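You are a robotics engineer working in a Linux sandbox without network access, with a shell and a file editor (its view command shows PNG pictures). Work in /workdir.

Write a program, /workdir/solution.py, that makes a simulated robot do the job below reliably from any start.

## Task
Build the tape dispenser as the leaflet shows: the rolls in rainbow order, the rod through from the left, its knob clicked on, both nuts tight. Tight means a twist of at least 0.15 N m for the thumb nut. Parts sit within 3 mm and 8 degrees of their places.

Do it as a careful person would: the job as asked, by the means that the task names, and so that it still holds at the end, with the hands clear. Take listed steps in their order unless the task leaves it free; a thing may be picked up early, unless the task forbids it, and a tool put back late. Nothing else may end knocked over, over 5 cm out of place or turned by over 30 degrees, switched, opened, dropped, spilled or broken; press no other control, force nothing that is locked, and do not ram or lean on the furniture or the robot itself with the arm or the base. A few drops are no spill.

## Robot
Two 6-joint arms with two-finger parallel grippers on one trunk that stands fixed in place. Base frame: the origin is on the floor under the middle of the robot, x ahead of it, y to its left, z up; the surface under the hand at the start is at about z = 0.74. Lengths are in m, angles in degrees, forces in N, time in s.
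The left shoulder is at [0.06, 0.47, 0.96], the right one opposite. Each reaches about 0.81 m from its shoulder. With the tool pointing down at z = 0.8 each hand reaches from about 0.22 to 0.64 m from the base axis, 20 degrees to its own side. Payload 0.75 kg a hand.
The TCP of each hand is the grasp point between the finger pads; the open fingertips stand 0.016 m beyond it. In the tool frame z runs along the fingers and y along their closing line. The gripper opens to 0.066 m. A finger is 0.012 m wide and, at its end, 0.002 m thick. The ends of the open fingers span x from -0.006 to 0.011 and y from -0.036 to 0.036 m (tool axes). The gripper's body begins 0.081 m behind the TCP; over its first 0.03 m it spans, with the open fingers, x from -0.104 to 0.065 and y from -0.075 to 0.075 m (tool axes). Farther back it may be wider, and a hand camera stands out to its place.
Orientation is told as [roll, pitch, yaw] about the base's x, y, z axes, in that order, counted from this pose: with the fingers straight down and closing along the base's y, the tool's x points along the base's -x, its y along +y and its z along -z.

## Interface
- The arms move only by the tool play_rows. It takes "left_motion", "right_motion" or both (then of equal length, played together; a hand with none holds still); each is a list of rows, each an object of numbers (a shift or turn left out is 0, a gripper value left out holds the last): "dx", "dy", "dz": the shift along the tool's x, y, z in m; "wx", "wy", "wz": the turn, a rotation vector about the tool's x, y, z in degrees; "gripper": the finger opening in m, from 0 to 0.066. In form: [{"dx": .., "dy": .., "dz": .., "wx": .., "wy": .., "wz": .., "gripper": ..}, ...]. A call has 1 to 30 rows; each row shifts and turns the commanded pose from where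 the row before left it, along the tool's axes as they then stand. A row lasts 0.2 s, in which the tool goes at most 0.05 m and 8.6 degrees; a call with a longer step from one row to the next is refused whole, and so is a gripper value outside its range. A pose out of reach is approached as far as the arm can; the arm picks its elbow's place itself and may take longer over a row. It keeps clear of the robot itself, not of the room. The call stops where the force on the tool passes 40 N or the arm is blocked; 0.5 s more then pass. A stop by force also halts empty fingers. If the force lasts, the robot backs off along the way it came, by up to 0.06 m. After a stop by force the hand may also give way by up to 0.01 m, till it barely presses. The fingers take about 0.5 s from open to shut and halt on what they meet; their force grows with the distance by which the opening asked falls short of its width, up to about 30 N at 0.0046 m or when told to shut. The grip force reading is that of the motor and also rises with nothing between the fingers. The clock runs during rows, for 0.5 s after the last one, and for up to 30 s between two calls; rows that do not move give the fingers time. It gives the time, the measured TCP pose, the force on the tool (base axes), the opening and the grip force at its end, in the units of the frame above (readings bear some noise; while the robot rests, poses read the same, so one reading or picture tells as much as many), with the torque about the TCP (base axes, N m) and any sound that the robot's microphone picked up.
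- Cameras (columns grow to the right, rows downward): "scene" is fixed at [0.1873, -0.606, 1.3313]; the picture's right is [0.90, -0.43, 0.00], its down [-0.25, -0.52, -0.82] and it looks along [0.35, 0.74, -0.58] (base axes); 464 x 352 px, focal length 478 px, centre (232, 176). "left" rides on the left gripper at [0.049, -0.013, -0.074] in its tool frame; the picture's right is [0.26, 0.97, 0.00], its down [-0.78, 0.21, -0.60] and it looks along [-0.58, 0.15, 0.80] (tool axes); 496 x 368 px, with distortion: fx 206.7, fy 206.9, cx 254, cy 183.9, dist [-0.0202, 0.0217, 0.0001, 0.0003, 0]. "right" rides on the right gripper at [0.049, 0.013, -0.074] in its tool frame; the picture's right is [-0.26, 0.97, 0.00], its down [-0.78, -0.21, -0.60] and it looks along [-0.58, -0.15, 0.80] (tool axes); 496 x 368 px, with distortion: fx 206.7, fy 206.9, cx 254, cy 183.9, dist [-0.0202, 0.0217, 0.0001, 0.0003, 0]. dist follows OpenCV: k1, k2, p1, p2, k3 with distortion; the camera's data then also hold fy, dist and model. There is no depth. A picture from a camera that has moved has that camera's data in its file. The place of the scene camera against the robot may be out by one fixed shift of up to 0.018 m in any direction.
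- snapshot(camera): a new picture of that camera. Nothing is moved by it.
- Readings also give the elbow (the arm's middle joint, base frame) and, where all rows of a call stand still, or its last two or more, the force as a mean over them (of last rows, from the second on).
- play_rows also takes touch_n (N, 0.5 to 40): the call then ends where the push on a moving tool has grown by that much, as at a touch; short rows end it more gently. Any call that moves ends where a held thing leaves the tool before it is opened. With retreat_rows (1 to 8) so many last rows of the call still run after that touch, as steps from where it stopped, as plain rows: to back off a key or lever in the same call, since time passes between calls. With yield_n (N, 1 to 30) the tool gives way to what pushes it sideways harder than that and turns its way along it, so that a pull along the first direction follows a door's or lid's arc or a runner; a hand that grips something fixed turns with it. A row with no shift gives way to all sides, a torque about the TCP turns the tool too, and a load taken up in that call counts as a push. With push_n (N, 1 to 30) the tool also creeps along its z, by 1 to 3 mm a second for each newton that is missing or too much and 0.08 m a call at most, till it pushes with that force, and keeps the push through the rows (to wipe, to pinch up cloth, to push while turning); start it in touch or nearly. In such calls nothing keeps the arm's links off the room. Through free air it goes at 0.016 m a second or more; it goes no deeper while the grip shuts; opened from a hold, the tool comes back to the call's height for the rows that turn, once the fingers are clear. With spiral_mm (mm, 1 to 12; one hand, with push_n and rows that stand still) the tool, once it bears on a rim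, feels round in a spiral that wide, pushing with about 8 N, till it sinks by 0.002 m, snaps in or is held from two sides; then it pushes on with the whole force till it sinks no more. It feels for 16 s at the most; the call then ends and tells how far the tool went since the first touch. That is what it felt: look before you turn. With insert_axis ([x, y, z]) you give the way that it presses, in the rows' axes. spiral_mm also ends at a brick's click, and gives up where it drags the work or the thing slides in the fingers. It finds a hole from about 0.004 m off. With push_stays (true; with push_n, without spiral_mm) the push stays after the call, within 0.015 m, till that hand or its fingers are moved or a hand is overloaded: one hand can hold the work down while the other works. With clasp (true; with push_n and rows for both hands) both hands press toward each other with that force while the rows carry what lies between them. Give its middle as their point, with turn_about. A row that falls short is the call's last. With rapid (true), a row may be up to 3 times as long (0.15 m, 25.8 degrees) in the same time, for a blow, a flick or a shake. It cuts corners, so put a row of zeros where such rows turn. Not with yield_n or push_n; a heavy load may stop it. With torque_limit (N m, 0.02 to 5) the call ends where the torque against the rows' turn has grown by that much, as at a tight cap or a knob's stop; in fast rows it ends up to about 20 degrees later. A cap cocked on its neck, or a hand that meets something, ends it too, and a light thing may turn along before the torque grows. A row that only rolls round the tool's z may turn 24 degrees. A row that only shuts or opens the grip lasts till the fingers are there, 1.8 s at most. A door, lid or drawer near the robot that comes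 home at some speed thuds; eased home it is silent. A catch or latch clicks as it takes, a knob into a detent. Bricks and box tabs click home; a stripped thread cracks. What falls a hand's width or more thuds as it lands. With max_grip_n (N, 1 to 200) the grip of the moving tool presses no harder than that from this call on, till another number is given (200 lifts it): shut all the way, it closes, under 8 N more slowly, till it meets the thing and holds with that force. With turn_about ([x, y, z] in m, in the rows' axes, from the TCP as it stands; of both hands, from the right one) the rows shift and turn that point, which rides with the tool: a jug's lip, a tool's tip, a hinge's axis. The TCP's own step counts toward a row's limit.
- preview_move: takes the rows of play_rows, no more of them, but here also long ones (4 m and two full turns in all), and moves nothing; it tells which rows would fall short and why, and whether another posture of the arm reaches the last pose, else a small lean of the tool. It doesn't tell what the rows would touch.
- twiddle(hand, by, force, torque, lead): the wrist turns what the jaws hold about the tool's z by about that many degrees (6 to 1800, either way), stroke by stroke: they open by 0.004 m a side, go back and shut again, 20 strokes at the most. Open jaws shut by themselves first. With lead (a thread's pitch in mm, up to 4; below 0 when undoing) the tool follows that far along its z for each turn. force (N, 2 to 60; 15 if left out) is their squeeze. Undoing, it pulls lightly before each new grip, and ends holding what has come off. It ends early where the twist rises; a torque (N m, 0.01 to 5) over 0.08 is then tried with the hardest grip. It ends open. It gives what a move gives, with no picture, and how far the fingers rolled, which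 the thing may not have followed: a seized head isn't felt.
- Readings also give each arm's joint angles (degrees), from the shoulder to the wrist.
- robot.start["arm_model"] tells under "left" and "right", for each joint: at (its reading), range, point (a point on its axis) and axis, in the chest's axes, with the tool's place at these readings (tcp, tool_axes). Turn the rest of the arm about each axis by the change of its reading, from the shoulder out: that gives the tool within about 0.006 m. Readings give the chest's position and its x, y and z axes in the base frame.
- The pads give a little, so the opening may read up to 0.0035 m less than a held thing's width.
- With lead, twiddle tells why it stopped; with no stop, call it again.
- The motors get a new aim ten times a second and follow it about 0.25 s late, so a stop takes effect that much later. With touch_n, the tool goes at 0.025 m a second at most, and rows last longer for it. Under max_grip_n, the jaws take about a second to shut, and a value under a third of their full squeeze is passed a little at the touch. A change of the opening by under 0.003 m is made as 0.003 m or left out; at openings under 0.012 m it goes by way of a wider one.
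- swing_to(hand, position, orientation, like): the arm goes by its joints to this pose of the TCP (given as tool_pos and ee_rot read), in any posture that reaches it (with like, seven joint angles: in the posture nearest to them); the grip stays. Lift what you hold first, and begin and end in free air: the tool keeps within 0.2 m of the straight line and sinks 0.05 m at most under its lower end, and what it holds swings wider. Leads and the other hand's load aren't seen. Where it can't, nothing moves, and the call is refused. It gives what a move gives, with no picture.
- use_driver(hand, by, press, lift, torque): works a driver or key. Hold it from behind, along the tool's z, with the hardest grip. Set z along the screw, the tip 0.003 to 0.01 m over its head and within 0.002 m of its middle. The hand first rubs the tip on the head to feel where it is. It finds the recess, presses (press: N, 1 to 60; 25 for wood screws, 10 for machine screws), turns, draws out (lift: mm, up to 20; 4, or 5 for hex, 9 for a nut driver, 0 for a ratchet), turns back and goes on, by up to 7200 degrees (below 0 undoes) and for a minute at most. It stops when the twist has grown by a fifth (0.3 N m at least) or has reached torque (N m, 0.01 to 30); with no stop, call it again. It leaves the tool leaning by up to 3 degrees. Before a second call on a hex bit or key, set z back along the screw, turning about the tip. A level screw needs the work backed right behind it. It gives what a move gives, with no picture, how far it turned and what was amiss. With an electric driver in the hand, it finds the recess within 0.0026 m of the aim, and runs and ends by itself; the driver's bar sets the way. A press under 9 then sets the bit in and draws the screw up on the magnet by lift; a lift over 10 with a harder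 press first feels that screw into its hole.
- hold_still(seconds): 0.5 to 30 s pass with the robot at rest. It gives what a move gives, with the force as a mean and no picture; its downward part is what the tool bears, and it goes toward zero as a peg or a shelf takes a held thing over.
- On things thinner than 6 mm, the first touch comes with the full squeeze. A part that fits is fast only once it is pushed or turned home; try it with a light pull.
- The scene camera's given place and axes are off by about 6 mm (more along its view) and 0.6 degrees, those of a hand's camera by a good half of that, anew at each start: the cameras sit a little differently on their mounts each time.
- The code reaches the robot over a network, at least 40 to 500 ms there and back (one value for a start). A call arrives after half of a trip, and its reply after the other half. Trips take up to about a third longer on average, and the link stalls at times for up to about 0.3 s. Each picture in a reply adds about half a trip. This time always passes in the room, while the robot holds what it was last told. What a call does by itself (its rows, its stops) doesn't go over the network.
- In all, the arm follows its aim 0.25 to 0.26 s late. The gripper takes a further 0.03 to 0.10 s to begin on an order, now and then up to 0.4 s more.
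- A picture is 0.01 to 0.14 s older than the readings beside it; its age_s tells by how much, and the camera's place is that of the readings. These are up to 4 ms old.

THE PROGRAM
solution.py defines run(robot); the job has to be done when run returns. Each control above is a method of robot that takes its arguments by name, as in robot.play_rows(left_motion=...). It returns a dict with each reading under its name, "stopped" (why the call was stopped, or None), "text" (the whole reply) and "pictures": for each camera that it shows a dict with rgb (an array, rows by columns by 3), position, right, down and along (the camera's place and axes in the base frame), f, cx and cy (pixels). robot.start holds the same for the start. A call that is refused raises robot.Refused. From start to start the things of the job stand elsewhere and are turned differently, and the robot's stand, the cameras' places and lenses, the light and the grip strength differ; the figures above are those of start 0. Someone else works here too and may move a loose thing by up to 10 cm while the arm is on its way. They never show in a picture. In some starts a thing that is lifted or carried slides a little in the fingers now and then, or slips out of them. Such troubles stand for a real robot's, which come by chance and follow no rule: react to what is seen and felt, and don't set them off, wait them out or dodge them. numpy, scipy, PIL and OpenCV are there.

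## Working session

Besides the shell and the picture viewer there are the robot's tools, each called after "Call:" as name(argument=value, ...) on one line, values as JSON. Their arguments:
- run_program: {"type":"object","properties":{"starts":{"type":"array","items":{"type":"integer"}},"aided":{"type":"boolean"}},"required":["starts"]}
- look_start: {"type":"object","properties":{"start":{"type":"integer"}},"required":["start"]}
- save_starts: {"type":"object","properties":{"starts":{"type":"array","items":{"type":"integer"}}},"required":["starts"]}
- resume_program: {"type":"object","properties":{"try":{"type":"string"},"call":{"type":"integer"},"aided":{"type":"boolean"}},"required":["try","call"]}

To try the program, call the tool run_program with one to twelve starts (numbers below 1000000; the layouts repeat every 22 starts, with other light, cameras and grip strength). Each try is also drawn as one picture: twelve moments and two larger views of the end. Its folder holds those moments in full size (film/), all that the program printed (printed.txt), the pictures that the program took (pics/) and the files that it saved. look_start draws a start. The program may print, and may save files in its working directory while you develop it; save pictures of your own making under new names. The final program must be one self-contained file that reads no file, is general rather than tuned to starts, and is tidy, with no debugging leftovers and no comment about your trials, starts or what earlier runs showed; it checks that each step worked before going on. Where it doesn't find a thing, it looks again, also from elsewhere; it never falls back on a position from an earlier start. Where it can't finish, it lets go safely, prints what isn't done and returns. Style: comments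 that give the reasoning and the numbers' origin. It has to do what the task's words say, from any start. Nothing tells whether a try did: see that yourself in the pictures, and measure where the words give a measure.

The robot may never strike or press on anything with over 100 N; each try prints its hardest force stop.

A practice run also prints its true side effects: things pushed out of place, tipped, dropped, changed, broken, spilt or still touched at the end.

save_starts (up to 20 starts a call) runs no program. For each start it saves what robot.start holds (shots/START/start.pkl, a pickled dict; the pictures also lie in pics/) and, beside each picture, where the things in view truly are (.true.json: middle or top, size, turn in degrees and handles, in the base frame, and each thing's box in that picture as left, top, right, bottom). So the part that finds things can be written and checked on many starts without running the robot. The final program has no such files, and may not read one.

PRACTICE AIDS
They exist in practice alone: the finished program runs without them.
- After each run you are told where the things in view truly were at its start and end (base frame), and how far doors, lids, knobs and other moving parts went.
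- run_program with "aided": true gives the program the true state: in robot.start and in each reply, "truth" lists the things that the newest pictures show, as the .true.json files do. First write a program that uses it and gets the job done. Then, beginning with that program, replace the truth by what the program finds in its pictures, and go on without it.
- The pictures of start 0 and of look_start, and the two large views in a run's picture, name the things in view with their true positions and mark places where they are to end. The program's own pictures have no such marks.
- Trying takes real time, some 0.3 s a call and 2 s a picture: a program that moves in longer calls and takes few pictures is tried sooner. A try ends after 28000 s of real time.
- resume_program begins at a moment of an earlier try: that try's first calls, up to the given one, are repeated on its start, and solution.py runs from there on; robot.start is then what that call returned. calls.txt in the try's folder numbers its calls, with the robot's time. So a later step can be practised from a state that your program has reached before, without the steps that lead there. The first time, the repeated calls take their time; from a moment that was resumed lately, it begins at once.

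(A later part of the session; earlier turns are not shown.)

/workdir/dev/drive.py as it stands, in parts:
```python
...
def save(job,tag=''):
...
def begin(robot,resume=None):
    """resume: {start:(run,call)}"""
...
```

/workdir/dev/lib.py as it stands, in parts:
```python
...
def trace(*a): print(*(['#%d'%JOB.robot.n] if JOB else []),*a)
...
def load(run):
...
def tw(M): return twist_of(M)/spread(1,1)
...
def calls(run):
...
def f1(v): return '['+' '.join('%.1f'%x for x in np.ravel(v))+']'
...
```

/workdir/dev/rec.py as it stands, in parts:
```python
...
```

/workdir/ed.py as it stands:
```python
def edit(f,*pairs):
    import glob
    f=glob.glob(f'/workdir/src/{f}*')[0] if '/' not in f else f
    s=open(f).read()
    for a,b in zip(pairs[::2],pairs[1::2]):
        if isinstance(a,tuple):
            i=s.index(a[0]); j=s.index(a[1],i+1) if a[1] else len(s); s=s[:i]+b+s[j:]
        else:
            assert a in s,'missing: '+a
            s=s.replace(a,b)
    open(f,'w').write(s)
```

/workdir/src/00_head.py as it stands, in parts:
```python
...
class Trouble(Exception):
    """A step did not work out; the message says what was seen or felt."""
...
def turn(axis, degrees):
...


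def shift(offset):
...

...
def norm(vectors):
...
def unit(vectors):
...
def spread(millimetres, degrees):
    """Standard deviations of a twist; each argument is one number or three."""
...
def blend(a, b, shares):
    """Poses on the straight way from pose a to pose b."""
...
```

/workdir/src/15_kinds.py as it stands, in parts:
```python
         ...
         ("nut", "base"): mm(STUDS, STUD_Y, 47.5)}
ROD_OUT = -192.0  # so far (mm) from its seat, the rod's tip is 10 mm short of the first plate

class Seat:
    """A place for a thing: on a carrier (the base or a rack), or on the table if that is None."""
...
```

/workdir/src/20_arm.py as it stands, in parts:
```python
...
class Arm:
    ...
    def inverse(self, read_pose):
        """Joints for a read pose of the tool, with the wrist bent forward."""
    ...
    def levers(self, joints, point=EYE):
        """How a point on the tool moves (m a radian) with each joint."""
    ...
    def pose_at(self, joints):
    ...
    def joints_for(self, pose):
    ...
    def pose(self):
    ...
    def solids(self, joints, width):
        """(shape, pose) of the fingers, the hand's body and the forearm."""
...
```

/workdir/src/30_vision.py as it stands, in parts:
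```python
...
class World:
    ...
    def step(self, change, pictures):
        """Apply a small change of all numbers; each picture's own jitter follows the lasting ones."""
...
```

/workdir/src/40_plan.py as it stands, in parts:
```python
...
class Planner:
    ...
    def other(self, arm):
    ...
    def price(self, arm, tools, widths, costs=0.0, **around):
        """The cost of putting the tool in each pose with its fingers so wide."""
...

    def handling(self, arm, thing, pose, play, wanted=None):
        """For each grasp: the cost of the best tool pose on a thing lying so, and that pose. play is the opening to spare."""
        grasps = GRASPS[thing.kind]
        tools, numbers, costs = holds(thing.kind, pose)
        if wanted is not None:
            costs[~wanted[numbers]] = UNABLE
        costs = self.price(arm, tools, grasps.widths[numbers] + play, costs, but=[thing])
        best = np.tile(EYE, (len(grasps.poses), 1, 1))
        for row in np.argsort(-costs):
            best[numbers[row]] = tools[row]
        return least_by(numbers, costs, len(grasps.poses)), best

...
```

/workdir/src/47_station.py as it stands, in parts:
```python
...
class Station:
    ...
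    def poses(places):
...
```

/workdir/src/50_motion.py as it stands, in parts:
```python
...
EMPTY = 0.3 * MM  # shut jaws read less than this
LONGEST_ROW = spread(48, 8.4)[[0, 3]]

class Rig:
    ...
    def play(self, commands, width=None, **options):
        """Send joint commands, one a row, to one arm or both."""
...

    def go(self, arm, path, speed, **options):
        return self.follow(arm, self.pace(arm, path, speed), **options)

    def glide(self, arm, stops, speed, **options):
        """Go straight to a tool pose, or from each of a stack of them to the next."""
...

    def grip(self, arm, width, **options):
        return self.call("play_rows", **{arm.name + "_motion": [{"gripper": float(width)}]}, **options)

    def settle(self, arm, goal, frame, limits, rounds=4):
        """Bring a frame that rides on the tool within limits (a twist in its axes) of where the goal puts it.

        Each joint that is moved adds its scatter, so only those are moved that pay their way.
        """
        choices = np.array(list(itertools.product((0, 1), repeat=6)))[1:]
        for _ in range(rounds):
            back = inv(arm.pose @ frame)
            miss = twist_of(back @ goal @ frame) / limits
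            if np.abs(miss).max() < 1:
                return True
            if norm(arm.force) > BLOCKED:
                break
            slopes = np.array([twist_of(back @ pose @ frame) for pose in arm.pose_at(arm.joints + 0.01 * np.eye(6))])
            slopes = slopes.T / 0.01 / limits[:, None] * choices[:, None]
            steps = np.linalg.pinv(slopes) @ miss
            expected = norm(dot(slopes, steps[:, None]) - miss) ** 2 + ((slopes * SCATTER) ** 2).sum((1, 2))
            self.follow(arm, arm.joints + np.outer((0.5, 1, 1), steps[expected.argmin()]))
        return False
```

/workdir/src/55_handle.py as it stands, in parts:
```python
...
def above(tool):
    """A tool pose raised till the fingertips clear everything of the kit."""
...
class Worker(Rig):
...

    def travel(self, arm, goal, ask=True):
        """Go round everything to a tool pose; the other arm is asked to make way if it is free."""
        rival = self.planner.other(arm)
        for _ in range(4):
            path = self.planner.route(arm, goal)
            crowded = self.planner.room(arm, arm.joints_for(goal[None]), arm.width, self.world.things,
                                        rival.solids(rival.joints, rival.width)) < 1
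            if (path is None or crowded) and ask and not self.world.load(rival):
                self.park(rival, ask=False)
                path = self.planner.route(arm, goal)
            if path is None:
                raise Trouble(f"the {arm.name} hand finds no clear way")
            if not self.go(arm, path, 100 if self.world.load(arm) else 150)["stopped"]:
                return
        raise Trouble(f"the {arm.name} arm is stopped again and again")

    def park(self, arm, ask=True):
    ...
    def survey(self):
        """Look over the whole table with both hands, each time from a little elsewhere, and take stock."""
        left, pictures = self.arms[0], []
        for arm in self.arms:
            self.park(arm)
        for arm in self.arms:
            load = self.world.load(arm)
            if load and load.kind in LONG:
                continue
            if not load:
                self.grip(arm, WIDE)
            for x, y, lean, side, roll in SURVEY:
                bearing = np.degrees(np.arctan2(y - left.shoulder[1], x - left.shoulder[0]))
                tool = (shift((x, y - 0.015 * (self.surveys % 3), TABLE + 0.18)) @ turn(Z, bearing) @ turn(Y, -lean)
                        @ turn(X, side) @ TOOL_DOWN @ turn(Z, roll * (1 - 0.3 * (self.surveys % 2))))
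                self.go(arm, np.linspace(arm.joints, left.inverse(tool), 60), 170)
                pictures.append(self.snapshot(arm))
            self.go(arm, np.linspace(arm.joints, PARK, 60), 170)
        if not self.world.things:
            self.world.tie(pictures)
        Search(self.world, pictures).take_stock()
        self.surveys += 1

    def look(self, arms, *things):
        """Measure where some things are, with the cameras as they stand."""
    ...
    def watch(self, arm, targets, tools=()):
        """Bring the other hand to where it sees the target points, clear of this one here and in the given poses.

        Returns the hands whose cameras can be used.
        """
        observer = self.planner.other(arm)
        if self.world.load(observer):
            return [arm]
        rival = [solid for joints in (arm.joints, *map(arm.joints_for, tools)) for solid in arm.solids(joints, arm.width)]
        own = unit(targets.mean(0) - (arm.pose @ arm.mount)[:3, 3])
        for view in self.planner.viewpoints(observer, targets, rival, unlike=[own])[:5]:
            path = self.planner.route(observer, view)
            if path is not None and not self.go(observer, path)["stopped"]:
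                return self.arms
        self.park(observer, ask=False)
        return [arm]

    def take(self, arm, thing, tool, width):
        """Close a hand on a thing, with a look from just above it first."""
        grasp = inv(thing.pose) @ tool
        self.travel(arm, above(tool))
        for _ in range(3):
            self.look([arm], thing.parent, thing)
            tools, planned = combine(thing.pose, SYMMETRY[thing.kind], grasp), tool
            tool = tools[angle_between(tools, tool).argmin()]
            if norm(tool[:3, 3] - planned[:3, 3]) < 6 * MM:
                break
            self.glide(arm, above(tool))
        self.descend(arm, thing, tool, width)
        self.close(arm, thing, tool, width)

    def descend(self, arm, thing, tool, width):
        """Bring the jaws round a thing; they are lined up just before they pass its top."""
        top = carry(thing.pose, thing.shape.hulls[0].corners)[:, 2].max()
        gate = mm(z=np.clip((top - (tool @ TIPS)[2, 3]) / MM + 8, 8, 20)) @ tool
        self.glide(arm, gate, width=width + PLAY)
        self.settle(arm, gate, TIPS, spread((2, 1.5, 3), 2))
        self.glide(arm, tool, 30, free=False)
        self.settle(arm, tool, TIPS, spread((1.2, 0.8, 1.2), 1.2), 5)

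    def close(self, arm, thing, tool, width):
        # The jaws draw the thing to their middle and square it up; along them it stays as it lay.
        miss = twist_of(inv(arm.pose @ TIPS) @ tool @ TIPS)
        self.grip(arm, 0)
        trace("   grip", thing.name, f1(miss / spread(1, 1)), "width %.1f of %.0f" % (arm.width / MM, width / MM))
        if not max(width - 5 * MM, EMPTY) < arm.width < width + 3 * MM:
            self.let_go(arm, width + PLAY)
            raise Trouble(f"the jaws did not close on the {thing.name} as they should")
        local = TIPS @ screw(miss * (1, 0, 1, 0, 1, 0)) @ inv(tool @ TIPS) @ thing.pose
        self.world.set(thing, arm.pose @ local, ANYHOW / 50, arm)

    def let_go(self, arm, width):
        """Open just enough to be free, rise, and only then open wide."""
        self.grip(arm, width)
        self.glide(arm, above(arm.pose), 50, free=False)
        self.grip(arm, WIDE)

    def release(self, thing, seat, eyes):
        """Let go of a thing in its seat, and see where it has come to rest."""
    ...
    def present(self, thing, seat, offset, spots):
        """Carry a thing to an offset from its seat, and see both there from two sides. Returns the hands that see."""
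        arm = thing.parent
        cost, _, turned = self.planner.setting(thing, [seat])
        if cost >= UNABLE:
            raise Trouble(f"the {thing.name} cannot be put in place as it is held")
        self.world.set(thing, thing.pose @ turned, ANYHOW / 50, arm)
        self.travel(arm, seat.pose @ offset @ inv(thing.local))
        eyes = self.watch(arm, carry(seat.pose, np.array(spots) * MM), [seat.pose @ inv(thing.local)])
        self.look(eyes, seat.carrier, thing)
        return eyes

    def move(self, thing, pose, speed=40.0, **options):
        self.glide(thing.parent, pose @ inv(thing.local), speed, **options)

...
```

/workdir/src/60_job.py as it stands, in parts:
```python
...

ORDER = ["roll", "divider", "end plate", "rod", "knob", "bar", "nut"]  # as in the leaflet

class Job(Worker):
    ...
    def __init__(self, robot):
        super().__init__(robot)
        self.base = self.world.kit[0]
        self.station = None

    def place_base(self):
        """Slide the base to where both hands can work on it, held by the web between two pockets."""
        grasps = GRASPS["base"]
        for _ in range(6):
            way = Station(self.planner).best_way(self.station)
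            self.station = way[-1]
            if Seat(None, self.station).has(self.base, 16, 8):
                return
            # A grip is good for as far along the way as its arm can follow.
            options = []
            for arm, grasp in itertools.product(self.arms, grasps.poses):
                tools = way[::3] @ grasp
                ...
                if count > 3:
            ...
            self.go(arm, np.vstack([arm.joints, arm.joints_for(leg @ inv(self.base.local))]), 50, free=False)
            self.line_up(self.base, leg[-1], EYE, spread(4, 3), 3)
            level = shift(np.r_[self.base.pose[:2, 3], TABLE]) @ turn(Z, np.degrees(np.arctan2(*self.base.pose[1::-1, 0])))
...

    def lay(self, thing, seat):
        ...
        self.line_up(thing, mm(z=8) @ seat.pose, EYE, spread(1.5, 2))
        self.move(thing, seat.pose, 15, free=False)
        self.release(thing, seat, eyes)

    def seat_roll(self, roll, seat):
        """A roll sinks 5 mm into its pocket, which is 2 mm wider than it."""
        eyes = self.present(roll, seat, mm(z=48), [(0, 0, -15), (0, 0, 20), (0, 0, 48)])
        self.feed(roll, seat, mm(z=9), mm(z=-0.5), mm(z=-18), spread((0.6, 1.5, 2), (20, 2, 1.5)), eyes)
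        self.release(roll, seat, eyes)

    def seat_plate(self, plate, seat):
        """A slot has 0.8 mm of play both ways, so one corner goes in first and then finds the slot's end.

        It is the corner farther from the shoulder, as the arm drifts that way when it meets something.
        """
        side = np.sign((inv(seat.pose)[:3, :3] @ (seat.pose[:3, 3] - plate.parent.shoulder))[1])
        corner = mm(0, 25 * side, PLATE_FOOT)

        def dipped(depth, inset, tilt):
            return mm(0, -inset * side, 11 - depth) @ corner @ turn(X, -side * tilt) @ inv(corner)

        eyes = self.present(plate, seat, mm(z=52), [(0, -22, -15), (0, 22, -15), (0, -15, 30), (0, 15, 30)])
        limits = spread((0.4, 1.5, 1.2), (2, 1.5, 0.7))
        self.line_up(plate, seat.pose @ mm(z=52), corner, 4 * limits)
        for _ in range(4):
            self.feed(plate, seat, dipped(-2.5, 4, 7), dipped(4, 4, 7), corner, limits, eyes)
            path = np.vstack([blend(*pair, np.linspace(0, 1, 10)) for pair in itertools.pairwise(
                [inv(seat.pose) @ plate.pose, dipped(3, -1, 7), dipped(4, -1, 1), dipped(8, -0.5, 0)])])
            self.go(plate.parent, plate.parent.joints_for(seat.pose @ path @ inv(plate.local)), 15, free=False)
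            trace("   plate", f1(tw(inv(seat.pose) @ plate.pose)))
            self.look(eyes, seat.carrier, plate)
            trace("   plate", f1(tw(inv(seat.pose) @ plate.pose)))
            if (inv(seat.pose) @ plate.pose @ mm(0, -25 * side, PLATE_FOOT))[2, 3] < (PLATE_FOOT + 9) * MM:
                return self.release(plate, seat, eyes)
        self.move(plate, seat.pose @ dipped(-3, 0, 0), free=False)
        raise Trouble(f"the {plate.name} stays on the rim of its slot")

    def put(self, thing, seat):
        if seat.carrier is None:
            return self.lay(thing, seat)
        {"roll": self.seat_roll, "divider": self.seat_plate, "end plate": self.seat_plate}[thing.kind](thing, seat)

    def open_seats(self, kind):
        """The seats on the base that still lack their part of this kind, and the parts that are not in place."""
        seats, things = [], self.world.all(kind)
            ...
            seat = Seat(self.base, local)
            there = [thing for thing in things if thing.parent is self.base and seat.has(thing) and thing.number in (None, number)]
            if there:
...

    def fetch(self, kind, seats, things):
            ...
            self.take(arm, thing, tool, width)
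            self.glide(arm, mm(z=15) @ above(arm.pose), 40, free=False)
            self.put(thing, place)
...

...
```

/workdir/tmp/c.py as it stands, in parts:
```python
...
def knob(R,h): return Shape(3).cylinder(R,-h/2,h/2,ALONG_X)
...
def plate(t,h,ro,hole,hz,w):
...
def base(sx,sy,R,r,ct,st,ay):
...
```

View /workdir/start0/pics/000_scene.png

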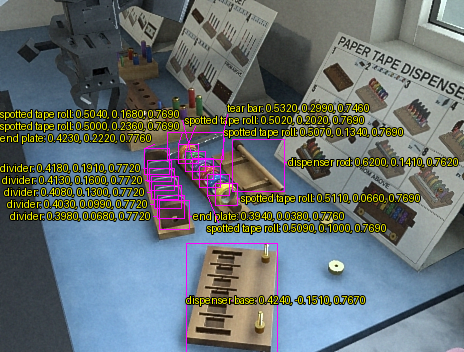

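```bash
cd /workdir && W=150 ./o 1 | tail -130
```

```text
/workdir/runs/016_start1
#46 == STATE survey t=85 cpu=15 mem=230
#46 station [ 0.30 -0.06 -106.86] effort 26.544241629129175 way 32.73015668056643
#46 slide right 63 63
#49 see r base 0.98/296 d0.5,0.1
#52 grip base [-0.4 -0.5 -0.5 0.2 0.2 -0.1] width 34.3 of 35
#60 see r base 0.94/292 d0.4,0.6
#60 rests base [0.1 -0.4 0.0 -0.0 -0.0 0.6]
#60 == STATE base t=144 cpu=21 mem=231
#60 fetch violet roll left 2.0 lean 35 to base [65.0 24.0 31.0]
#62 see l roll ra 0.93/111 d0.1,0.1 | violet 1.00/24 d0.7,0.6
#66 grip violet roll [1.2 -0.4 0.9 -0.1 0.2 -0.1] width 40.9 of 42
#72 LOW violet roll 0.47/80 [-1.0 0.1 -0.0 0.2 -0.2 0.3]
#72 see lr base 0.88/555 d0.3,0.1 | violet 0.47/80 d1.0,0.3 | violet 9.00/0 d3.8,2.3
#75 see lr base 0.84/549 d0.1,0.0 | violet 0.72/78 d0.2,0.5
#78 feed 0 aim [0.0 0.0 0.0] start [0.2 0.3 8.4] miss [0.4 -0.0 1.5] [-7.5 15.0 5.6]
#83 see lr base 0.85/648 d0.2,0.0 | violet 0.87/86 d0.9,1.3
#83 rests violet roll [0.5 0.0 0.8 0.0 -1.3 0.3]
#83 == STATE t=186 cpu=22 mem=231
#83 fetch red roll left 0.2 lean 10 to base [-65.0 24.0 31.0]
#85 see l roll ra 0.98/172 d0.7,0.3 | red rol 0.88/26 d0.4,0.2
#90 grip red roll [-0.5 -0.2 0.5 -0.0 0.4 -0.1] width 14.3 of 15
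#95 see lr base 0.86/618 d0.4,0.0 | red rol 0.78/73 d0.5,0.2
#98 see lr base 0.85/585 d0.1,0.0 | red rol 0.84/73 d0.8,0.3
#101 feed 0 aim [0.0 0.0 0.0] start [-0.4 -0.7 8.0] miss [0.3 -0.6 1.7] [-1.0 3.0 6.0]
#106 see lr base 0.86/581 d0.1,0.0 | red rol 0.87/85 d0.4,0.9
#106 rests red roll [-0.2 0.3 -0.1 -0.0 -0.8 0.5]
#106 == STATE t=222 cpu=24 mem=231
#106 fetch green roll left 11.8 lean 2 to None [270.0 210.0 747.5]
#108 see l green r 0.91/53 d0.4,0.5
#112 grip green roll [0.2 0.6 -0.3 0.4 -0.1 -0.2] width 39.9 of 42
#117 see lr green r 0.88/95 d0.8,0.7
#124 see lr green r 0.82/127 d0.7,1.6
#124 rests green roll [-0.7 -0.1 0.2 -0.0 0.5 -1.5]
#124 fetch green roll right 9.4 lean 53 to base [13.0 24.0 31.0]
#127 see r green r 0.86/35 d0.4,0.8
#133 grip green roll [-0.4 -0.4 0.9 0.2 -0.9 0.2] width 40.3 of 42
#140 see lr base 0.93/476 d0.3,0.0 | green r 0.86/103 d0.5,1.9
#143 see lr base 0.91/393 d0.1,0.1 | green r 0.88/100 d0.4,0.3
#145 feed 0 aim [0.0 0.0 0.0] start [0.0 1.1 8.9] miss [-2.6 3.5 2.3] [-7.1 -7.4 10.7]
#148 feed 1 aim [-0.0 0.0 0.0] start [-0.4 0.2 9.9] miss [-3.1 1.3 1.6] [-4.0 -5.3 7.7]
#153 see lr base 0.88/511 d2.2,0.2 | green r 0.88/92 d0.7,1.6
#153 rests green roll [-0.5 0.0 -0.5 0.0 -1.1 1.2]
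#153 == STATE t=314 cpu=27 mem=231
#153 fetch orange roll left 9.6 lean 34 to roll rack [68.0 0.0 28.8]
#155 see l orange 0.81/47 d0.1,0.1
#158 grip orange roll [0.2 -0.7 0.3 0.3 0.2 0.3] width 40.6 of 42
#164 see lr roll ra 0.92/289 d0.5,0.1 | orange 0.64/105 d1.9,2.2
#167 see lr roll ra 0.87/216 d0.2,0.0 | orange 0.65/104 d1.6,0.3
#171 feed 0 aim [0.0 0.0 0.0] start [0.5 -0.2 8.8] miss [0.7 -0.4 1.0] [-13.3 3.3 8.6]
#176 see lr roll ra 0.87/197 d0.4,0.2 | orange 0.66/114 d0.5,0.7 | orange 9.00/0 d1.1,2.1
#176 rests orange roll [1.1 -0.1 0.2 15.4 2.0 -0.9]
#176 fetch orange roll left 0.9 lean 5 to base [-39.0 24.0 31.0]
#179 see l roll ra 0.97/116 d0.4,0.0 | orange 0.83/60 d0.5,2.2
#184 grip orange roll [0.6 -0.8 -0.2 0.6 0.3 0.1] width 40.3 of 42
#189 LOW orange roll 0.53/117 [0.6 0.2 -1.3 0.0 0.7 0.1]
Traceback (most recent call last):
 File "/workdir/src/60_job.py", line 54, in seat_roll
 eyes = self.present(roll, seat, mm(z=48), [(0, 0, -15), (0, 0, 20), (0, 0, 48)])
 File "/workdir/src/55_handle.py", line 152, in present
 self.look(eyes, seat.carrier, thing)
 ~~~~~~~~~^^^^^^^^^^^^^^^^^^^^^^^^^^^
 File "/workdir/src/55_handle.py", line 75, in look
 raise Trouble(f"the {thing.name} is not seen where it was expected")
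lib.Trouble: the orange roll is not seen where it was expected
#189 == STATE error t=391 cpu=30 mem=231
```

```bash
cd /workdir && W=130 ./o 3 | tail -62; python3 - <<'E'
import sys; sys.path.insert(0,'dev')
from lib import *
L=calls('016_start3'); print(L[300]['r']['text']); print([k for k in L[300]['r'] if k!='truth'])
E
```

```text
#277 plate [-0.7 -0.2 0.5 5.1 -0.9 -4.3]
#282 see lr base 0.80/336 d0.4,0.0 | divider 0.90/67 d0.2,0.5
#282 rests divider [0.1 -0.1 0.2 -0.1 0.2 -0.4]
#282 == STATE t=581 cpu=29 mem=229
#282 fetch divider left 4.8 lean 0 to base [26.0 24.0 33.0]
#284 see l plate r 0.75/128 d1.9,0.3 | divider 0.93/29 d0.4,0.7
#287 grip divider [-0.1 -0.2 1.0 0.0 0.1 0.1] width 2.9 of 4
#292 see lr base 0.84/380 d0.3,0.0 | divider 0.96/84 d1.0,0.5
#295 see lr base 0.81/338 d0.4,0.0 | divider 0.91/58 d0.3,0.3
#296 feed 0 aim [0.0 0.0 0.0] start [0.4 -0.1 7.4] miss [0.7 -0.0 2.9] [2.3 -3.2 5.3]
#299 feed 1 aim [-0.0 0.0 0.0] start [-0.2 -0.0 6.0] miss [-0.2 0.1 1.3] [1.6 -2.9 5.7]
#300 plate [-0.1 0.5 0.3 -0.1 0.3 -0.2]
#302 see lr base 0.79/304 d1.1,0.4 | divider 0.78/41 d0.6,1.4
#302 plate [1.4 0.8 0.6 1.1 -0.3 -0.9]
#307 see lr base 0.82/342 d0.1,0.0 | divider 0.91/64 d0.5,0.2
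#307 rests divider [0.1 0.5 0.0 0.2 -0.1 -0.1]
#307 == STATE t=622 cpu=31 mem=229
#307 fetch divider left 3.8 lean 0 to base [-26.0 24.0 33.0]
#309 see l plate r 0.82/132 d1.5,0.0 | divider 1.00/24 d0.2,0.8
#312 grip divider [-0.4 0.7 0.3 -0.1 0.0 -0.0] width 2.9 of 4
#317 see lr base 0.77/364 d0.2,0.0 | divider 0.98/83 d0.6,0.3
#320 see lr base 0.79/321 d0.1,0.0 | divider 0.90/61 d0.2,0.8
#321 feed 0 aim [0.0 0.0 0.0] start [-0.2 -0.5 6.6] miss [0.0 -0.0 1.7] [0.9 -0.1 5.3]
#322 plate [-1.0 0.1 0.0 -0.2 0.1 -0.3]
#324 see lr base 0.76/288 d0.6,0.1 | divider 0.91/44 d0.2,0.2
#324 plate [-0.3 -0.3 0.1 -0.2 -0.1 -0.5]
#329 see lr base 0.76/329 d0.1,0.0 | divider 0.94/69 d0.8,0.3
#329 rests divider [0.1 -0.2 0.8 0.2 -0.1 -0.2]
#329 == STATE t=656 cpu=32 mem=229
#329 fetch divider left 3.7 lean 1 to base [0.0 24.0 33.0]
#331 see l plate r 0.88/145 d2.0,0.0 | divider 1.00/23 d0.2,1.1
#336 grip divider [-0.2 -0.4 -0.5 -0.6 0.2 -0.1] width 3.0 of 4
#341 see lr base 0.83/351 d0.1,0.0 | divider 0.95/84 d0.5,0.6
#344 see lr base 0.80/320 d0.1,0.1 | divider 0.81/59 d0.4,0.3
#345 feed 0 aim [0.0 0.0 0.0] start [-0.2 0.4 7.1] miss [0.1 0.2 1.9] [0.2 -0.9 5.0]
#346 plate [-0.3 0.6 1.9 0.1 0.2 -0.2]
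#348 see lr base 0.79/301 d0.2,0.0 | divider 0.90/49 d0.5,0.2
#348 plate [-0.0 0.2 1.7 -0.0 0.0 -0.2]
#353 see lr base 0.84/328 d0.1,0.0 | divider 0.97/64 d0.3,0.3
#353 rests divider [0.0 0.1 -0.3 0.3 0.2 -0.0]
#353 == STATE t=694 cpu=33 mem=229
#353 fetch divider left 2.7 lean 0 to base [-52.0 24.0 33.0]
#355 see l plate r 0.92/146 d1.0,0.2 | divider 1.00/22 d0.2,0.6
#363 grip divider [-0.8 -1.1 -0.2 -0.5 0.1 -0.0] width 3.0 of 4
#368 see lr base 0.74/281 d0.1,0.1 | divider 0.95/84 d0.3,0.5
#371 see lr base 0.79/300 d0.4,0.0 | divider 0.82/71 d1.2,1.9
#380 feed 0 aim [0.0 0.0 0.0] start [9.8 9.7 30.2] miss [24.2 18.9 28.5] [3.3 2.6 34.3]
#390 feed 1 aim [-0.0 0.0 0.0] start [9.9 12.2 24.6] miss [20.7 20.6 22.0] [3.3 3.7 35.0]
#400 feed 2 aim [0.2 0.4 0.0] start [3.4 10.2 17.6] miss [0.7 13.9 -7.7] [11.1 -0.3 14.5]
#401 plate [-6.6 14.9 -3.1 0.8 1.3 -0.0]
#403 LOW base 0.16/248 [-0.9 -0.4 -0.0 0.0 0.0 -0.1]
Traceback (most recent call last):
 File "/workdir/src/60_job.py", line 88, in put
 {"roll": self.seat_roll, "divider": self.seat_plate, "end plate": self.seat_plate}[thing.kind](thing, seat)
 ~~~~~~~~~~~~~~~~~~~~~~~~~~~~~~~~~~~~~~~~~~~~~~~~~~~~~~~~~~~~~~~~~~~~~~~~~~~~~~~~~~~~~~~~~~~~~~^^^^^^^^^^^^^
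 File "/workdir/src/60_job.py", line 78, in seat_plate
 self.look(eyes, seat.carrier, plate)
 ~~~~~~~~~^^^^^^^^^^^^^^^^^^^^^^^^^^^
 File "/workdir/src/55_handle.py", line 75, in look
 raise Trouble(f"the {thing.name} is not seen where it was expected")
lib.Trouble: the base is not seen where it was expected
#403 == STATE error t=778 cpu=35 mem=229
time_s: 615.9
left_tool_pos: [0.2963, 0.0055, 0.8075]
left_ee_rot: [-1.1, -0.4, 12.4]
left_force: [8.8, -15.3, 7.0]
left_wrist_torque: [0.39, 0.38, -0.03]
left_width: 0.003
left_grip_force: 24.6
left_joint angles: [63.1, 42.9, 0.0, 73.3, -0.1, 62.7, 75.4]
left_elbow: [0.172, 0.249, 1.1391]
right_tool_pos: [0.2794, -0.1491, 0.8649]
right_ee_rot: [31.0, -42.6, 58.8]
right_force: [-3.3, -4.0, 3.5]
right_wrist_torque: [0.1, 0.04, 0.1]
right_width: 0.0659
right_grip_force: 0.0
right_joint angles: [34.3, 13.6, 0.0, 131.7, 81.9, 45.7, -104.2]
right_elbow: [0.1662, -0.398, 1.2381]
left joints allow a turn about the tool's z of: [250.0, -100.0]
chest position: [-0.0002, 0.0001, 0.96]
chest axes: [[1.0, 0.0, 0.0001], [0.0, 1.0, 0.0], [-0.0001, 0.0, 1.0]]
['stopped', 'text', 'time_s', 'left_tool_pos', 'left_ee_rot', 'left_force', 'left_wrist_torque', 'left_width', 'left_grip_force', 'left_joint angles', 'left_elbow', 'right_tool_pos', 'right_ee_rot', 'right_force', 'right_wrist_torque', 'right_width', 'right_grip_force', 'right_joint angles', 'right_elbow', "left joints allow a turn about the tool's z of", 'chest position', 'chest axes']
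```

```bash
cd /workdir && python3 - <<'E'
from ed import edit
edit('50',
'LONGEST_ROW =','STIFFNESS = np.array([2.2, 3.0, 3.5, 1.7, 1.7, 0.5])  # N m for each degree that a command leads its joint\nLONGEST_ROW =',
'    def grip(self, arm','''    def press(self, forces, poses=None):
        """Let hands bear on what they hold with these forces; they are to stay where they are, or in the given poses."""
        commands = {}
        for arm, force in forces.items():
            joints = arm.joints_for(poses[arm]) if poses else arm.joints
            sag, friction = arm.lag(joints)
            lead = arm.levers(joints, TIPS) @ force / STIFFNESS
            commands[arm] = np.linspace(arm.inverse(arm.command), joints + sag + lead + np.clip(lead, -friction, friction), 5)[1:]
        return self.play(commands)

    def grip(self, arm''')
edit('40',
'def handling(self, arm, thing, pose, play, wanted=None):','def handling(self, arm, thing, pose, play, wanted=None, rival=()):',
'+ play, costs, but=[thing])','+ play, costs, but=[thing], rival=rival)')
edit('55',
('    def go(self','    def travel'),'',
'100 if self.world.load(arm) else 150)','100 if self.world.load(arm) else 150, free=True)',
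'60), 170)','60), 170, free=True)',
'self.go(observer, path)','self.go(observer, path, 150, free=True)',
'self.glide(arm, above(tool))','self.glide(arm, above(tool), 60)',
'self.glide(arm, gate, width','self.glide(arm, gate, 60, width',
'30, free=False)','30)','1.2), 1.2), 5)','1.2), 1.2))',
'50, free=False)','50)',
'        self.grip(arm, 0)\n','        self.grip(arm, 0, max_grip_n=12 if thing.kind == "roll" and width > 30 * MM else 200)  # more makes a roll oval\n',
'[seat.pose @ inv(thing.local)])','blend(arm.pose, seat.pose @ inv(thing.local), (0.5, 1)))',
('    def move(',''),'''    def move(self, thing, stops, speed=40.0):
        self.glide(thing.parent, stops @ inv(thing.local), speed)

    def line_up(self, thing, pose, point, limits):
        self.settle(thing.parent, pose @ inv(thing.local), thing.local @ point, limits)

    def feed(self, thing, seat, before, way, point, limits, eyes, yields=False, tries=12):
        """Bring a point of a held thing from a pose before an opening a way (mm) into it; both count from the seat.

        A move scatters by about as much as the parts have play, and the forces are lost in the arm's
        friction. So it tries gently, tells from the way gone whether it is in, and else backs off and
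        tries again. yields says that the carrier or the grip may give instead, which only a look shows.
        """
        ahead, aim = unit(way), EYE

        def gone():
            return (inv(seat.pose) @ thing.pose @ point - before @ point)[:3, 3] / MM

        for attempt in range(tries):
            # A short run-up has the joints' friction acting the way it will in the push.
            self.move(thing, seat.pose @ shift(np.outer((-5 * MM, 0)[attempt == 0:], ahead)) @ aim @ before)
            if attempt % 3 == 0:
                self.look(eyes, seat.carrier, thing)
            if norm(gone()) > 9:
                break
            self.line_up(thing, seat.pose @ aim @ before, point, limits)
            trace("   feed", attempt, "aim", f1(aim[:3, 3] / MM), "start", f1(gone()))
            self.move(thing, shift(seat.pose[:3, :3] @ (way - gone() @ ahead * ahead) * MM) @ thing.pose, 12)
            if yields:
                self.look(eyes, seat.carrier, thing)
            trace("      gone", f1(gone()), f1(thing.parent.force))
            if (way - gone()) @ ahead < 3.3:
                return True
            # The pictures may be out by as much as the play, too, so later tries spread round the aim.
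            aim = shift(np.cross(ahead, np.cross(self.world.random.normal(size=3) * limits[:3], ahead)) * min(attempt / 3, 1.5))
        return False
''')
edit('60',
'50, free=False)','50)','spread(4, 3), 3)','spread(4, 3))','15, free=False)\n        self.release(thing','15)\n        self.release(thing','40, free=False)','40)',
'        self.station = None\n','        self.station = None\n        self.fast = set()  # the knob once it has clicked, and each nut once it is tight\n',
('    def seat_roll','    def open_seats'),'''    def seat_roll(self, roll, seat):
        """A roll sinks 5 mm into its pocket, which is 2 mm wider than it."""
        eyes = self.present(roll, seat, mm(z=48), [(0, 0, -15), (0, 0, 20), (0, 0, 48)])
        point, limits = mm(z=-18), spread((0.6, 1.5, 2), (20, 2, 1.5))
        self.line_up(roll, seat.pose @ mm(z=48), point, 3 * limits)
        if self.feed(roll, seat, mm(z=9), -9 * Z, point, limits, eyes):
            self.release(roll, seat, eyes)

    def seat_plate(self, plate, seat):
        """A slot is 11 mm deep and has 0.8 mm of play both ways, so one corner goes in first and then finds the slot's end.

        It is the corner farther from the shoulder, as the arm drifts that way when it meets something.
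        """
        side = np.sign((inv(seat.pose)[:3, :3] @ (seat.pose[:3, 3] - plate.parent.shoulder))[1])
        corner = mm(0, 25 * side, PLATE_FOOT)

        def dipped(depth, inset=4, tilt=7):
            return mm(0, -inset * side, 11 - depth) @ corner @ turn(X, -side * tilt) @ inv(corner)

        eyes = self.present(plate, seat, dipped(-52), [(0, -22, -15), (0, 22, -15), (0, -15, 40), (0, 15, 40)])
        limits = spread((0.4, 1.5, 1.2), (2, 1.5, 0.7))
        self.move(plate, seat.pose @ dipped(-40))
        self.line_up(plate, seat.pose @ dipped(-40), corner, 3 * limits)
        for _ in range(4):
            if not self.feed(plate, seat, dipped(-2.5), -7.5 * Z, corner, limits, eyes):
                return
            self.move(plate, seat.pose @ [dipped(3, -1), dipped(4, -1, 1), dipped(6.5, -0.5, 0)], 15)
            trace("   plate", f1(tw(inv(seat.pose) @ plate.pose)))
            self.look(eyes, seat.carrier, plate)
            trace("   plate", f1(tw(inv(seat.pose) @ plate.pose)))
            if (inv(seat.pose) @ plate.pose @ mm(0, -25 * side, PLATE_FOOT))[2, 3] < (PLATE_FOOT + 9) * MM:
                return self.release(plate, seat, eyes)

    def seat_rod(self, rod, seat):
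        """The holes leave the rod 0.9 mm all round. It is aimed a little low, or it would lift the plates."""
        eyes = self.present(rod, seat, mm(ROD_OUT - 10), [(-84, 0, 0), (-105, 0, 0), (-150, 0, 0)])
        tip, limits = mm(ROD_TIP), spread((2, 0.6, 0.6), (20, 0.5, 0.5))
        for slot in SLOTS:
            face = slot - (4.5 if slot in SLOTS[::6] else 2) - seat.local[0, 3] / MM
            if not self.feed(rod, seat, mm(face - 3 - ROD_TIP, 0, -0.3), 13 * X, tip, limits, eyes, yields=True):
                return
        self.move(rod, seat.pose @ mm(0.5, 0, -0.5), 12)
        self.release(rod, seat, eyes)

    def seat_knob(self, knob, seat):
        """The rod's tip stands 12 mm out of the last plate. The other hand holds its head against the push."""
        arm, rod = knob.parent, self.world.all("rod")[0]
        backer = self.planner.other(arm)
        self.present(knob, seat, mm(32), [(-3, 0, 0), (32, 0, 0)])
        rival = arm.solids(arm.joints_for(seat.pose @ inv(knob.local)), arm.width)
        costs, tools = self.planner.handling(backer, rod, rod.pose, PLAY, GRASPS["rod"].costs == 0, rival)
        if costs.min() >= UNABLE:
            raise Trouble("no hand can hold the rod against the knob")
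        self.take(backer, rod, tools[costs.argmin()], GRASPS["rod"].widths[costs.argmin()])
        try:
            trace("   knob in", self.feed(knob, seat, mm(15, 0, -0.6), -9 * X, mm(-10), spread((2, 0.6, 0.6), (20, 1, 1)), [arm], tries=4))
            self.squeeze(knob, rod)
        finally:
            self.release(rod, Seat(self.base, SEATS["rod", "base"][0]), [backer])
        if knob in self.fast:
            self.release(knob, seat, self.arms)

    def squeeze(self, knob, rod):
        """Press the knob and the rod together, harder step by step, till it clicks."""
        axis = self.base.pose[:3, 0]
        pushes = {knob.parent: -axis, rod.parent: axis}
        homes = {arm: arm.pose for arm in pushes}
        trims = {arm: 0 * Z for arm in pushes}
        for newtons in range(3, 37, 3):
            drifts = {arm: (arm.pose @ TIPS - homes[arm] @ TIPS)[:3, 3] for arm in pushes}
            closed = np.mean([drifts[arm] @ push for arm, push in pushes.items()])
            for arm, drift in drifts.items():
                trims[arm] -= 0.7 * (drift - drift @ axis * axis)
            reply = self.press({arm: newtons * push for arm, push in pushes.items()},
                               {arm: shift(trims[arm] + closed * push) @ homes[arm] for arm, push in pushes.items()})
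            trace("   squeeze", newtons, f1(tw(inv(rod.pose) @ knob.pose)[:3]), *(f1(self.base.pose[:3, :3].T @ v) for arm in pushes for v in (arm.force, (arm.pose - homes[arm])[:3, 3] / MM)))
            if "click" in reply["text"]:
                self.fast.add(knob)
            if knob in self.fast or reply["stopped"]:
                break
        self.press({arm: 0 * Z for arm in pushes})

    def seat_bar(self, bar, seat):
        """The holes leave the studs 0.7 mm all round, so they are found one after the other, with the bar tilted."""
        side = np.sign((inv(seat.pose)[:3, :3] @ (seat.pose[:3, 3] - bar.parent.shoulder))[0])
        first, second = mm(side * np.flip(STUDS), 0, -6)

        def dipped(depth):  # the second hole stands 11 mm higher
            return mm(z=STUD_TOP - COLLAR_TOP - depth) @ first @ turn(Y, 4.5 * side) @ inv(first)

        eyes = self.present(bar, seat, dipped(-14), [(x, 0, 20) for x in STUDS])
        limits = spread((0.45, 0.45, 1.2), (2, 0.6, 0.4))
        if (self.feed(bar, seat, dipped(-2.5), -8.5 * Z, first, limits, eyes, yields=True)
                and self.feed(bar, seat, dipped(8.5), -8.5 * Z, second, limits, eyes, yields=True)):
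            self.move(bar, seat.pose @ mm(z=(12, 1)), 15)
            self.release(bar, seat, eyes)

    def seat_nut(self, nut, seat):
        """A nut meets its stud 14 mm above its seat, and slides on till the thread takes, 6 mm above it."""
        eyes = self.present(nut, seat, mm(z=28), [(0, 0, 0), (0, 0, 6), (0, 0, 28)])
        if self.feed(nut, seat, mm(z=16.5), -9.5 * Z, mm(z=-7.5), spread((0.4, 0.4, 1.2), (1, 1, 30)), eyes):
            self.release(nut, Seat(self.base, seat.local @ mm(z=6)), eyes)

    def put(self, thing, seat):
        """Each way of fitting lets go only if it has worked; otherwise the part is drawn back here."""
        fit = {"roll": self.seat_roll, "divider": self.seat_plate, "end plate": self.seat_plate, "rod": self.seat_rod,
               "knob": self.seat_knob, "bar": self.seat_bar, "nut": self.seat_nut}[thing.kind] if seat.carrier else self.lay
        fit(thing, seat)
        if thing.parent in self.arms:
            raise Trouble(f"the {thing.name} does not go home")

    def tighten(self, nut, seat):
        """Run a nut down with strokes of the last joint, whose axis is brought onto the stud's."""
        def tools(arm):
            height = (inv(seat.pose) @ nut.pose)[2, 3] / MM
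            joints = np.tile(arm.joints_for(seat.pose @ mm(z=height + FINGERTIP) @ TOOL_DOWN), (len(STROKE), 1))
            joints[:, 5] = arm.side * STROKE
            return arm.pose_at(joints)

        arm = min(self.arms, key=lambda arm: self.planner.price(arm, tools(arm), NUT + PLAY, but=[nut]).sum())
        self.park(self.planner.other(arm))
        self.travel(arm, above(tools(arm)[0]))
        self.look([arm], self.base, nut)
        self.descend(arm, nut, tools(arm)[0], NUT)
        for _ in range(16):
            self.settle(arm, tools(arm)[0], mm(z=FINGERTIP), spread((0.8, 0.8, 1.2), (0.8, 0.8, 10)))
            self.grip(arm, 0, max_grip_n=200)
            trace("   stroke", f1(tw(inv(seat.pose) @ nut.pose)[:3]), "hand", f1(tw(inv(tools(arm)[0]) @ arm.pose)), "%.1f" % (arm.width / MM))
            self.press({arm: -5 * Z})
            reply = self.twist(arm, STROKE[-1] - STROKE[0], 8, torque_limit=0.2)
            if reply["stopped"]:
                self.press({arm: -12 * Z})
                if self.twist(arm, min(30, HIGHEST[5] - arm.side * arm.joints[5]), 1.5, torque_limit=0.35)["stopped"]:
                    self.fast.add(nut)
            self.press({arm: 0 * Z})
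            if nut in self.fast:
                break
            self.grip(arm, NUT + PLAY)
            self.twist(arm, STROKE[0] - arm.side * arm.joints[5], 8)
            self.look([arm], self.base, nut)
        self.let_go(arm, NUT + PLAY)
        self.look([arm], self.base, nut)
        trace("   nut", f1(tw(inv(seat.pose) @ nut.pose)[:3]))

    def twist(self, arm, degrees, step, **options):
        """Roll the hand clockwise, by a step a row."""
        rolls = np.linspace(0, degrees, int(abs(degrees) / step) + 2)[1:]
        reply = self.play({arm: arm.inverse(arm.command) + np.outer(rolls, arm.side * np.eye(6)[5])}, **options)
        trace("      twist %.0f" % degrees, "q6 %.0f" % arm.joints[5], reply[arm.name + "_wrist_torque"], f1(arm.force))
        return reply

''',
'ORDER = [','NUT = 24 * MM\nSTROKE = np.linspace(-160, 130, 16)  # of the last joint, with some way left for the final twist\nORDER = [',
'seat.has(thing) and','seat.has(thing, 9 if kind == "nut" else 2.8) and',
'''                return True
        return False''','''                return True
        for seat, nut in itertools.product(SEATS["nut", "base"], self.world.all("nut")):
            if nut not in self.fast and Seat(self.base, seat).has(nut, 9):
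                self.tighten(nut, Seat(self.base, seat))
                return True
        return False''')
edit('15','ROD_OUT =','ROD_TIP = 101.0  # from the rod\'s middle\nROD_OUT =')
E
cat > solution.py <<'E'
import sys; sys.path.insert(0,'/workdir/dev')
from drive import *
@guard
def run(robot):
    job=begin(robot)
    job.place_base(); save(job,'base')
    if job.s in (0,7,11): lib.ORDER[:]=['bar','nut']
    elif job.s in (2,5,9): lib.ORDER[:]=['end plate','rod','knob']
    else: lib.ORDER[1:]=[]
    for _ in range(6):
        if not job.step(): break
        save(job)
E
python3 - <<'E'
import sys; sys.path.insert(0,'/workdir/dev')
from lib import *
for s in range(22):
    W=pickle.load(open(f'/workdir/tmp/f{s}.pkl','rb'))
    W=W[0] if isinstance(W,tuple) else W
    print(s,len(W.things),[ (t.name.split()[-1],int((t.pose[2,3]-TABLE)/MM),int(np.degrees(np.arccos(t.pose[2,2 if t.kind in('nut','bar') else 0])))) for t in W.things if t.parent is None and t.kind not in CARRIERS])
E
```

```text
0 22 [('bar', 5, 2), ('nut', 7, 2), ('nut', 7, 1)]
1 22 [('roll', 8, 176), ('roll', 8, 179), ('nut', 7, 3), ('nut', 8, 4)]
2 22 [('roll', 20, 89), ('nut', 7, 2), ('nut', 7, 2)]
3 22 [('roll', 7, 179), ('roll', 7, 179), ('nut', 7, 1), ('nut', 6, 0)]
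4 22 [('nut', 8, 4), ('nut', 8, 4)]
5 22 [('roll', 21, 89), ('roll', 7, 178), ('roll', 20, 89), ('bar', 5, 2), ('nut', 7, 2), ('nut', 7, 1)]
6 22 [('roll', 21, 89), ('nut', 8, 8), ('nut', 7, 4)]
7 22 [('roll', 7, 178), ('roll', 8, 178), ('bar', 21, 3), ('nut', 7, 3), ('nut', 7, 3)]
8 21 [('roll', 7, 179), ('roll', 7, 177), ('roll', 20, 90), ('bar', 17, 8), ('nut', 7, 4)]
9 22 [('roll', 7, 179), ('nut', 7, 1), ('nut', 7, 2)]
10 22 [('roll', 20, 89), ('roll', 7, 178), ('nut', 7, 2), ('nut', 7, 1)]
11 22 [('roll', 7, 179), ('nut', 7, 1), ('nut', 7, 1)]
12 22 [('roll', 7, 179), ('nut', 7, 2), ('nut', 7, 2)]
13 22 [('roll', 8, 178), ('roll', 7, 177), ('nut', 7, 2), ('nut', 7, 2)]
14 22 [('roll', 6, 177), ('roll', 20, 91), ('bar', 21, 11), ('nut', 7, 2), ('nut', 7, 1)]
15 22 [('roll', 8, 179), ('nut', 7, 2), ('nut', 7, 1)]
16 22 [('roll', 7, 179), ('nut', 7, 3), ('nut', 7, 3)]
17 22 [('roll', 8, 177), ('bar', 5, 1), ('nut', 7, 3), ('nut', 7, 3)]
18 22 [('roll', 7, 178), ('roll', 7, 179), ('nut', 7, 1), ('nut', 7, 2)]
19 22 [('bar', 5, 2), ('nut', 7, 2), ('nut', 7, 2)]
20 22 [('roll', 7, 177), ('roll', 8, 179), ('bar', 5, 3), ('nut', 7, 1), ('nut', 7, 2)]
21 22 [('roll', 8, 179), ('roll', 8, 179), ('bar', 5, 2), ('nut', 7, 3), ('nut', 7, 2)]
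```

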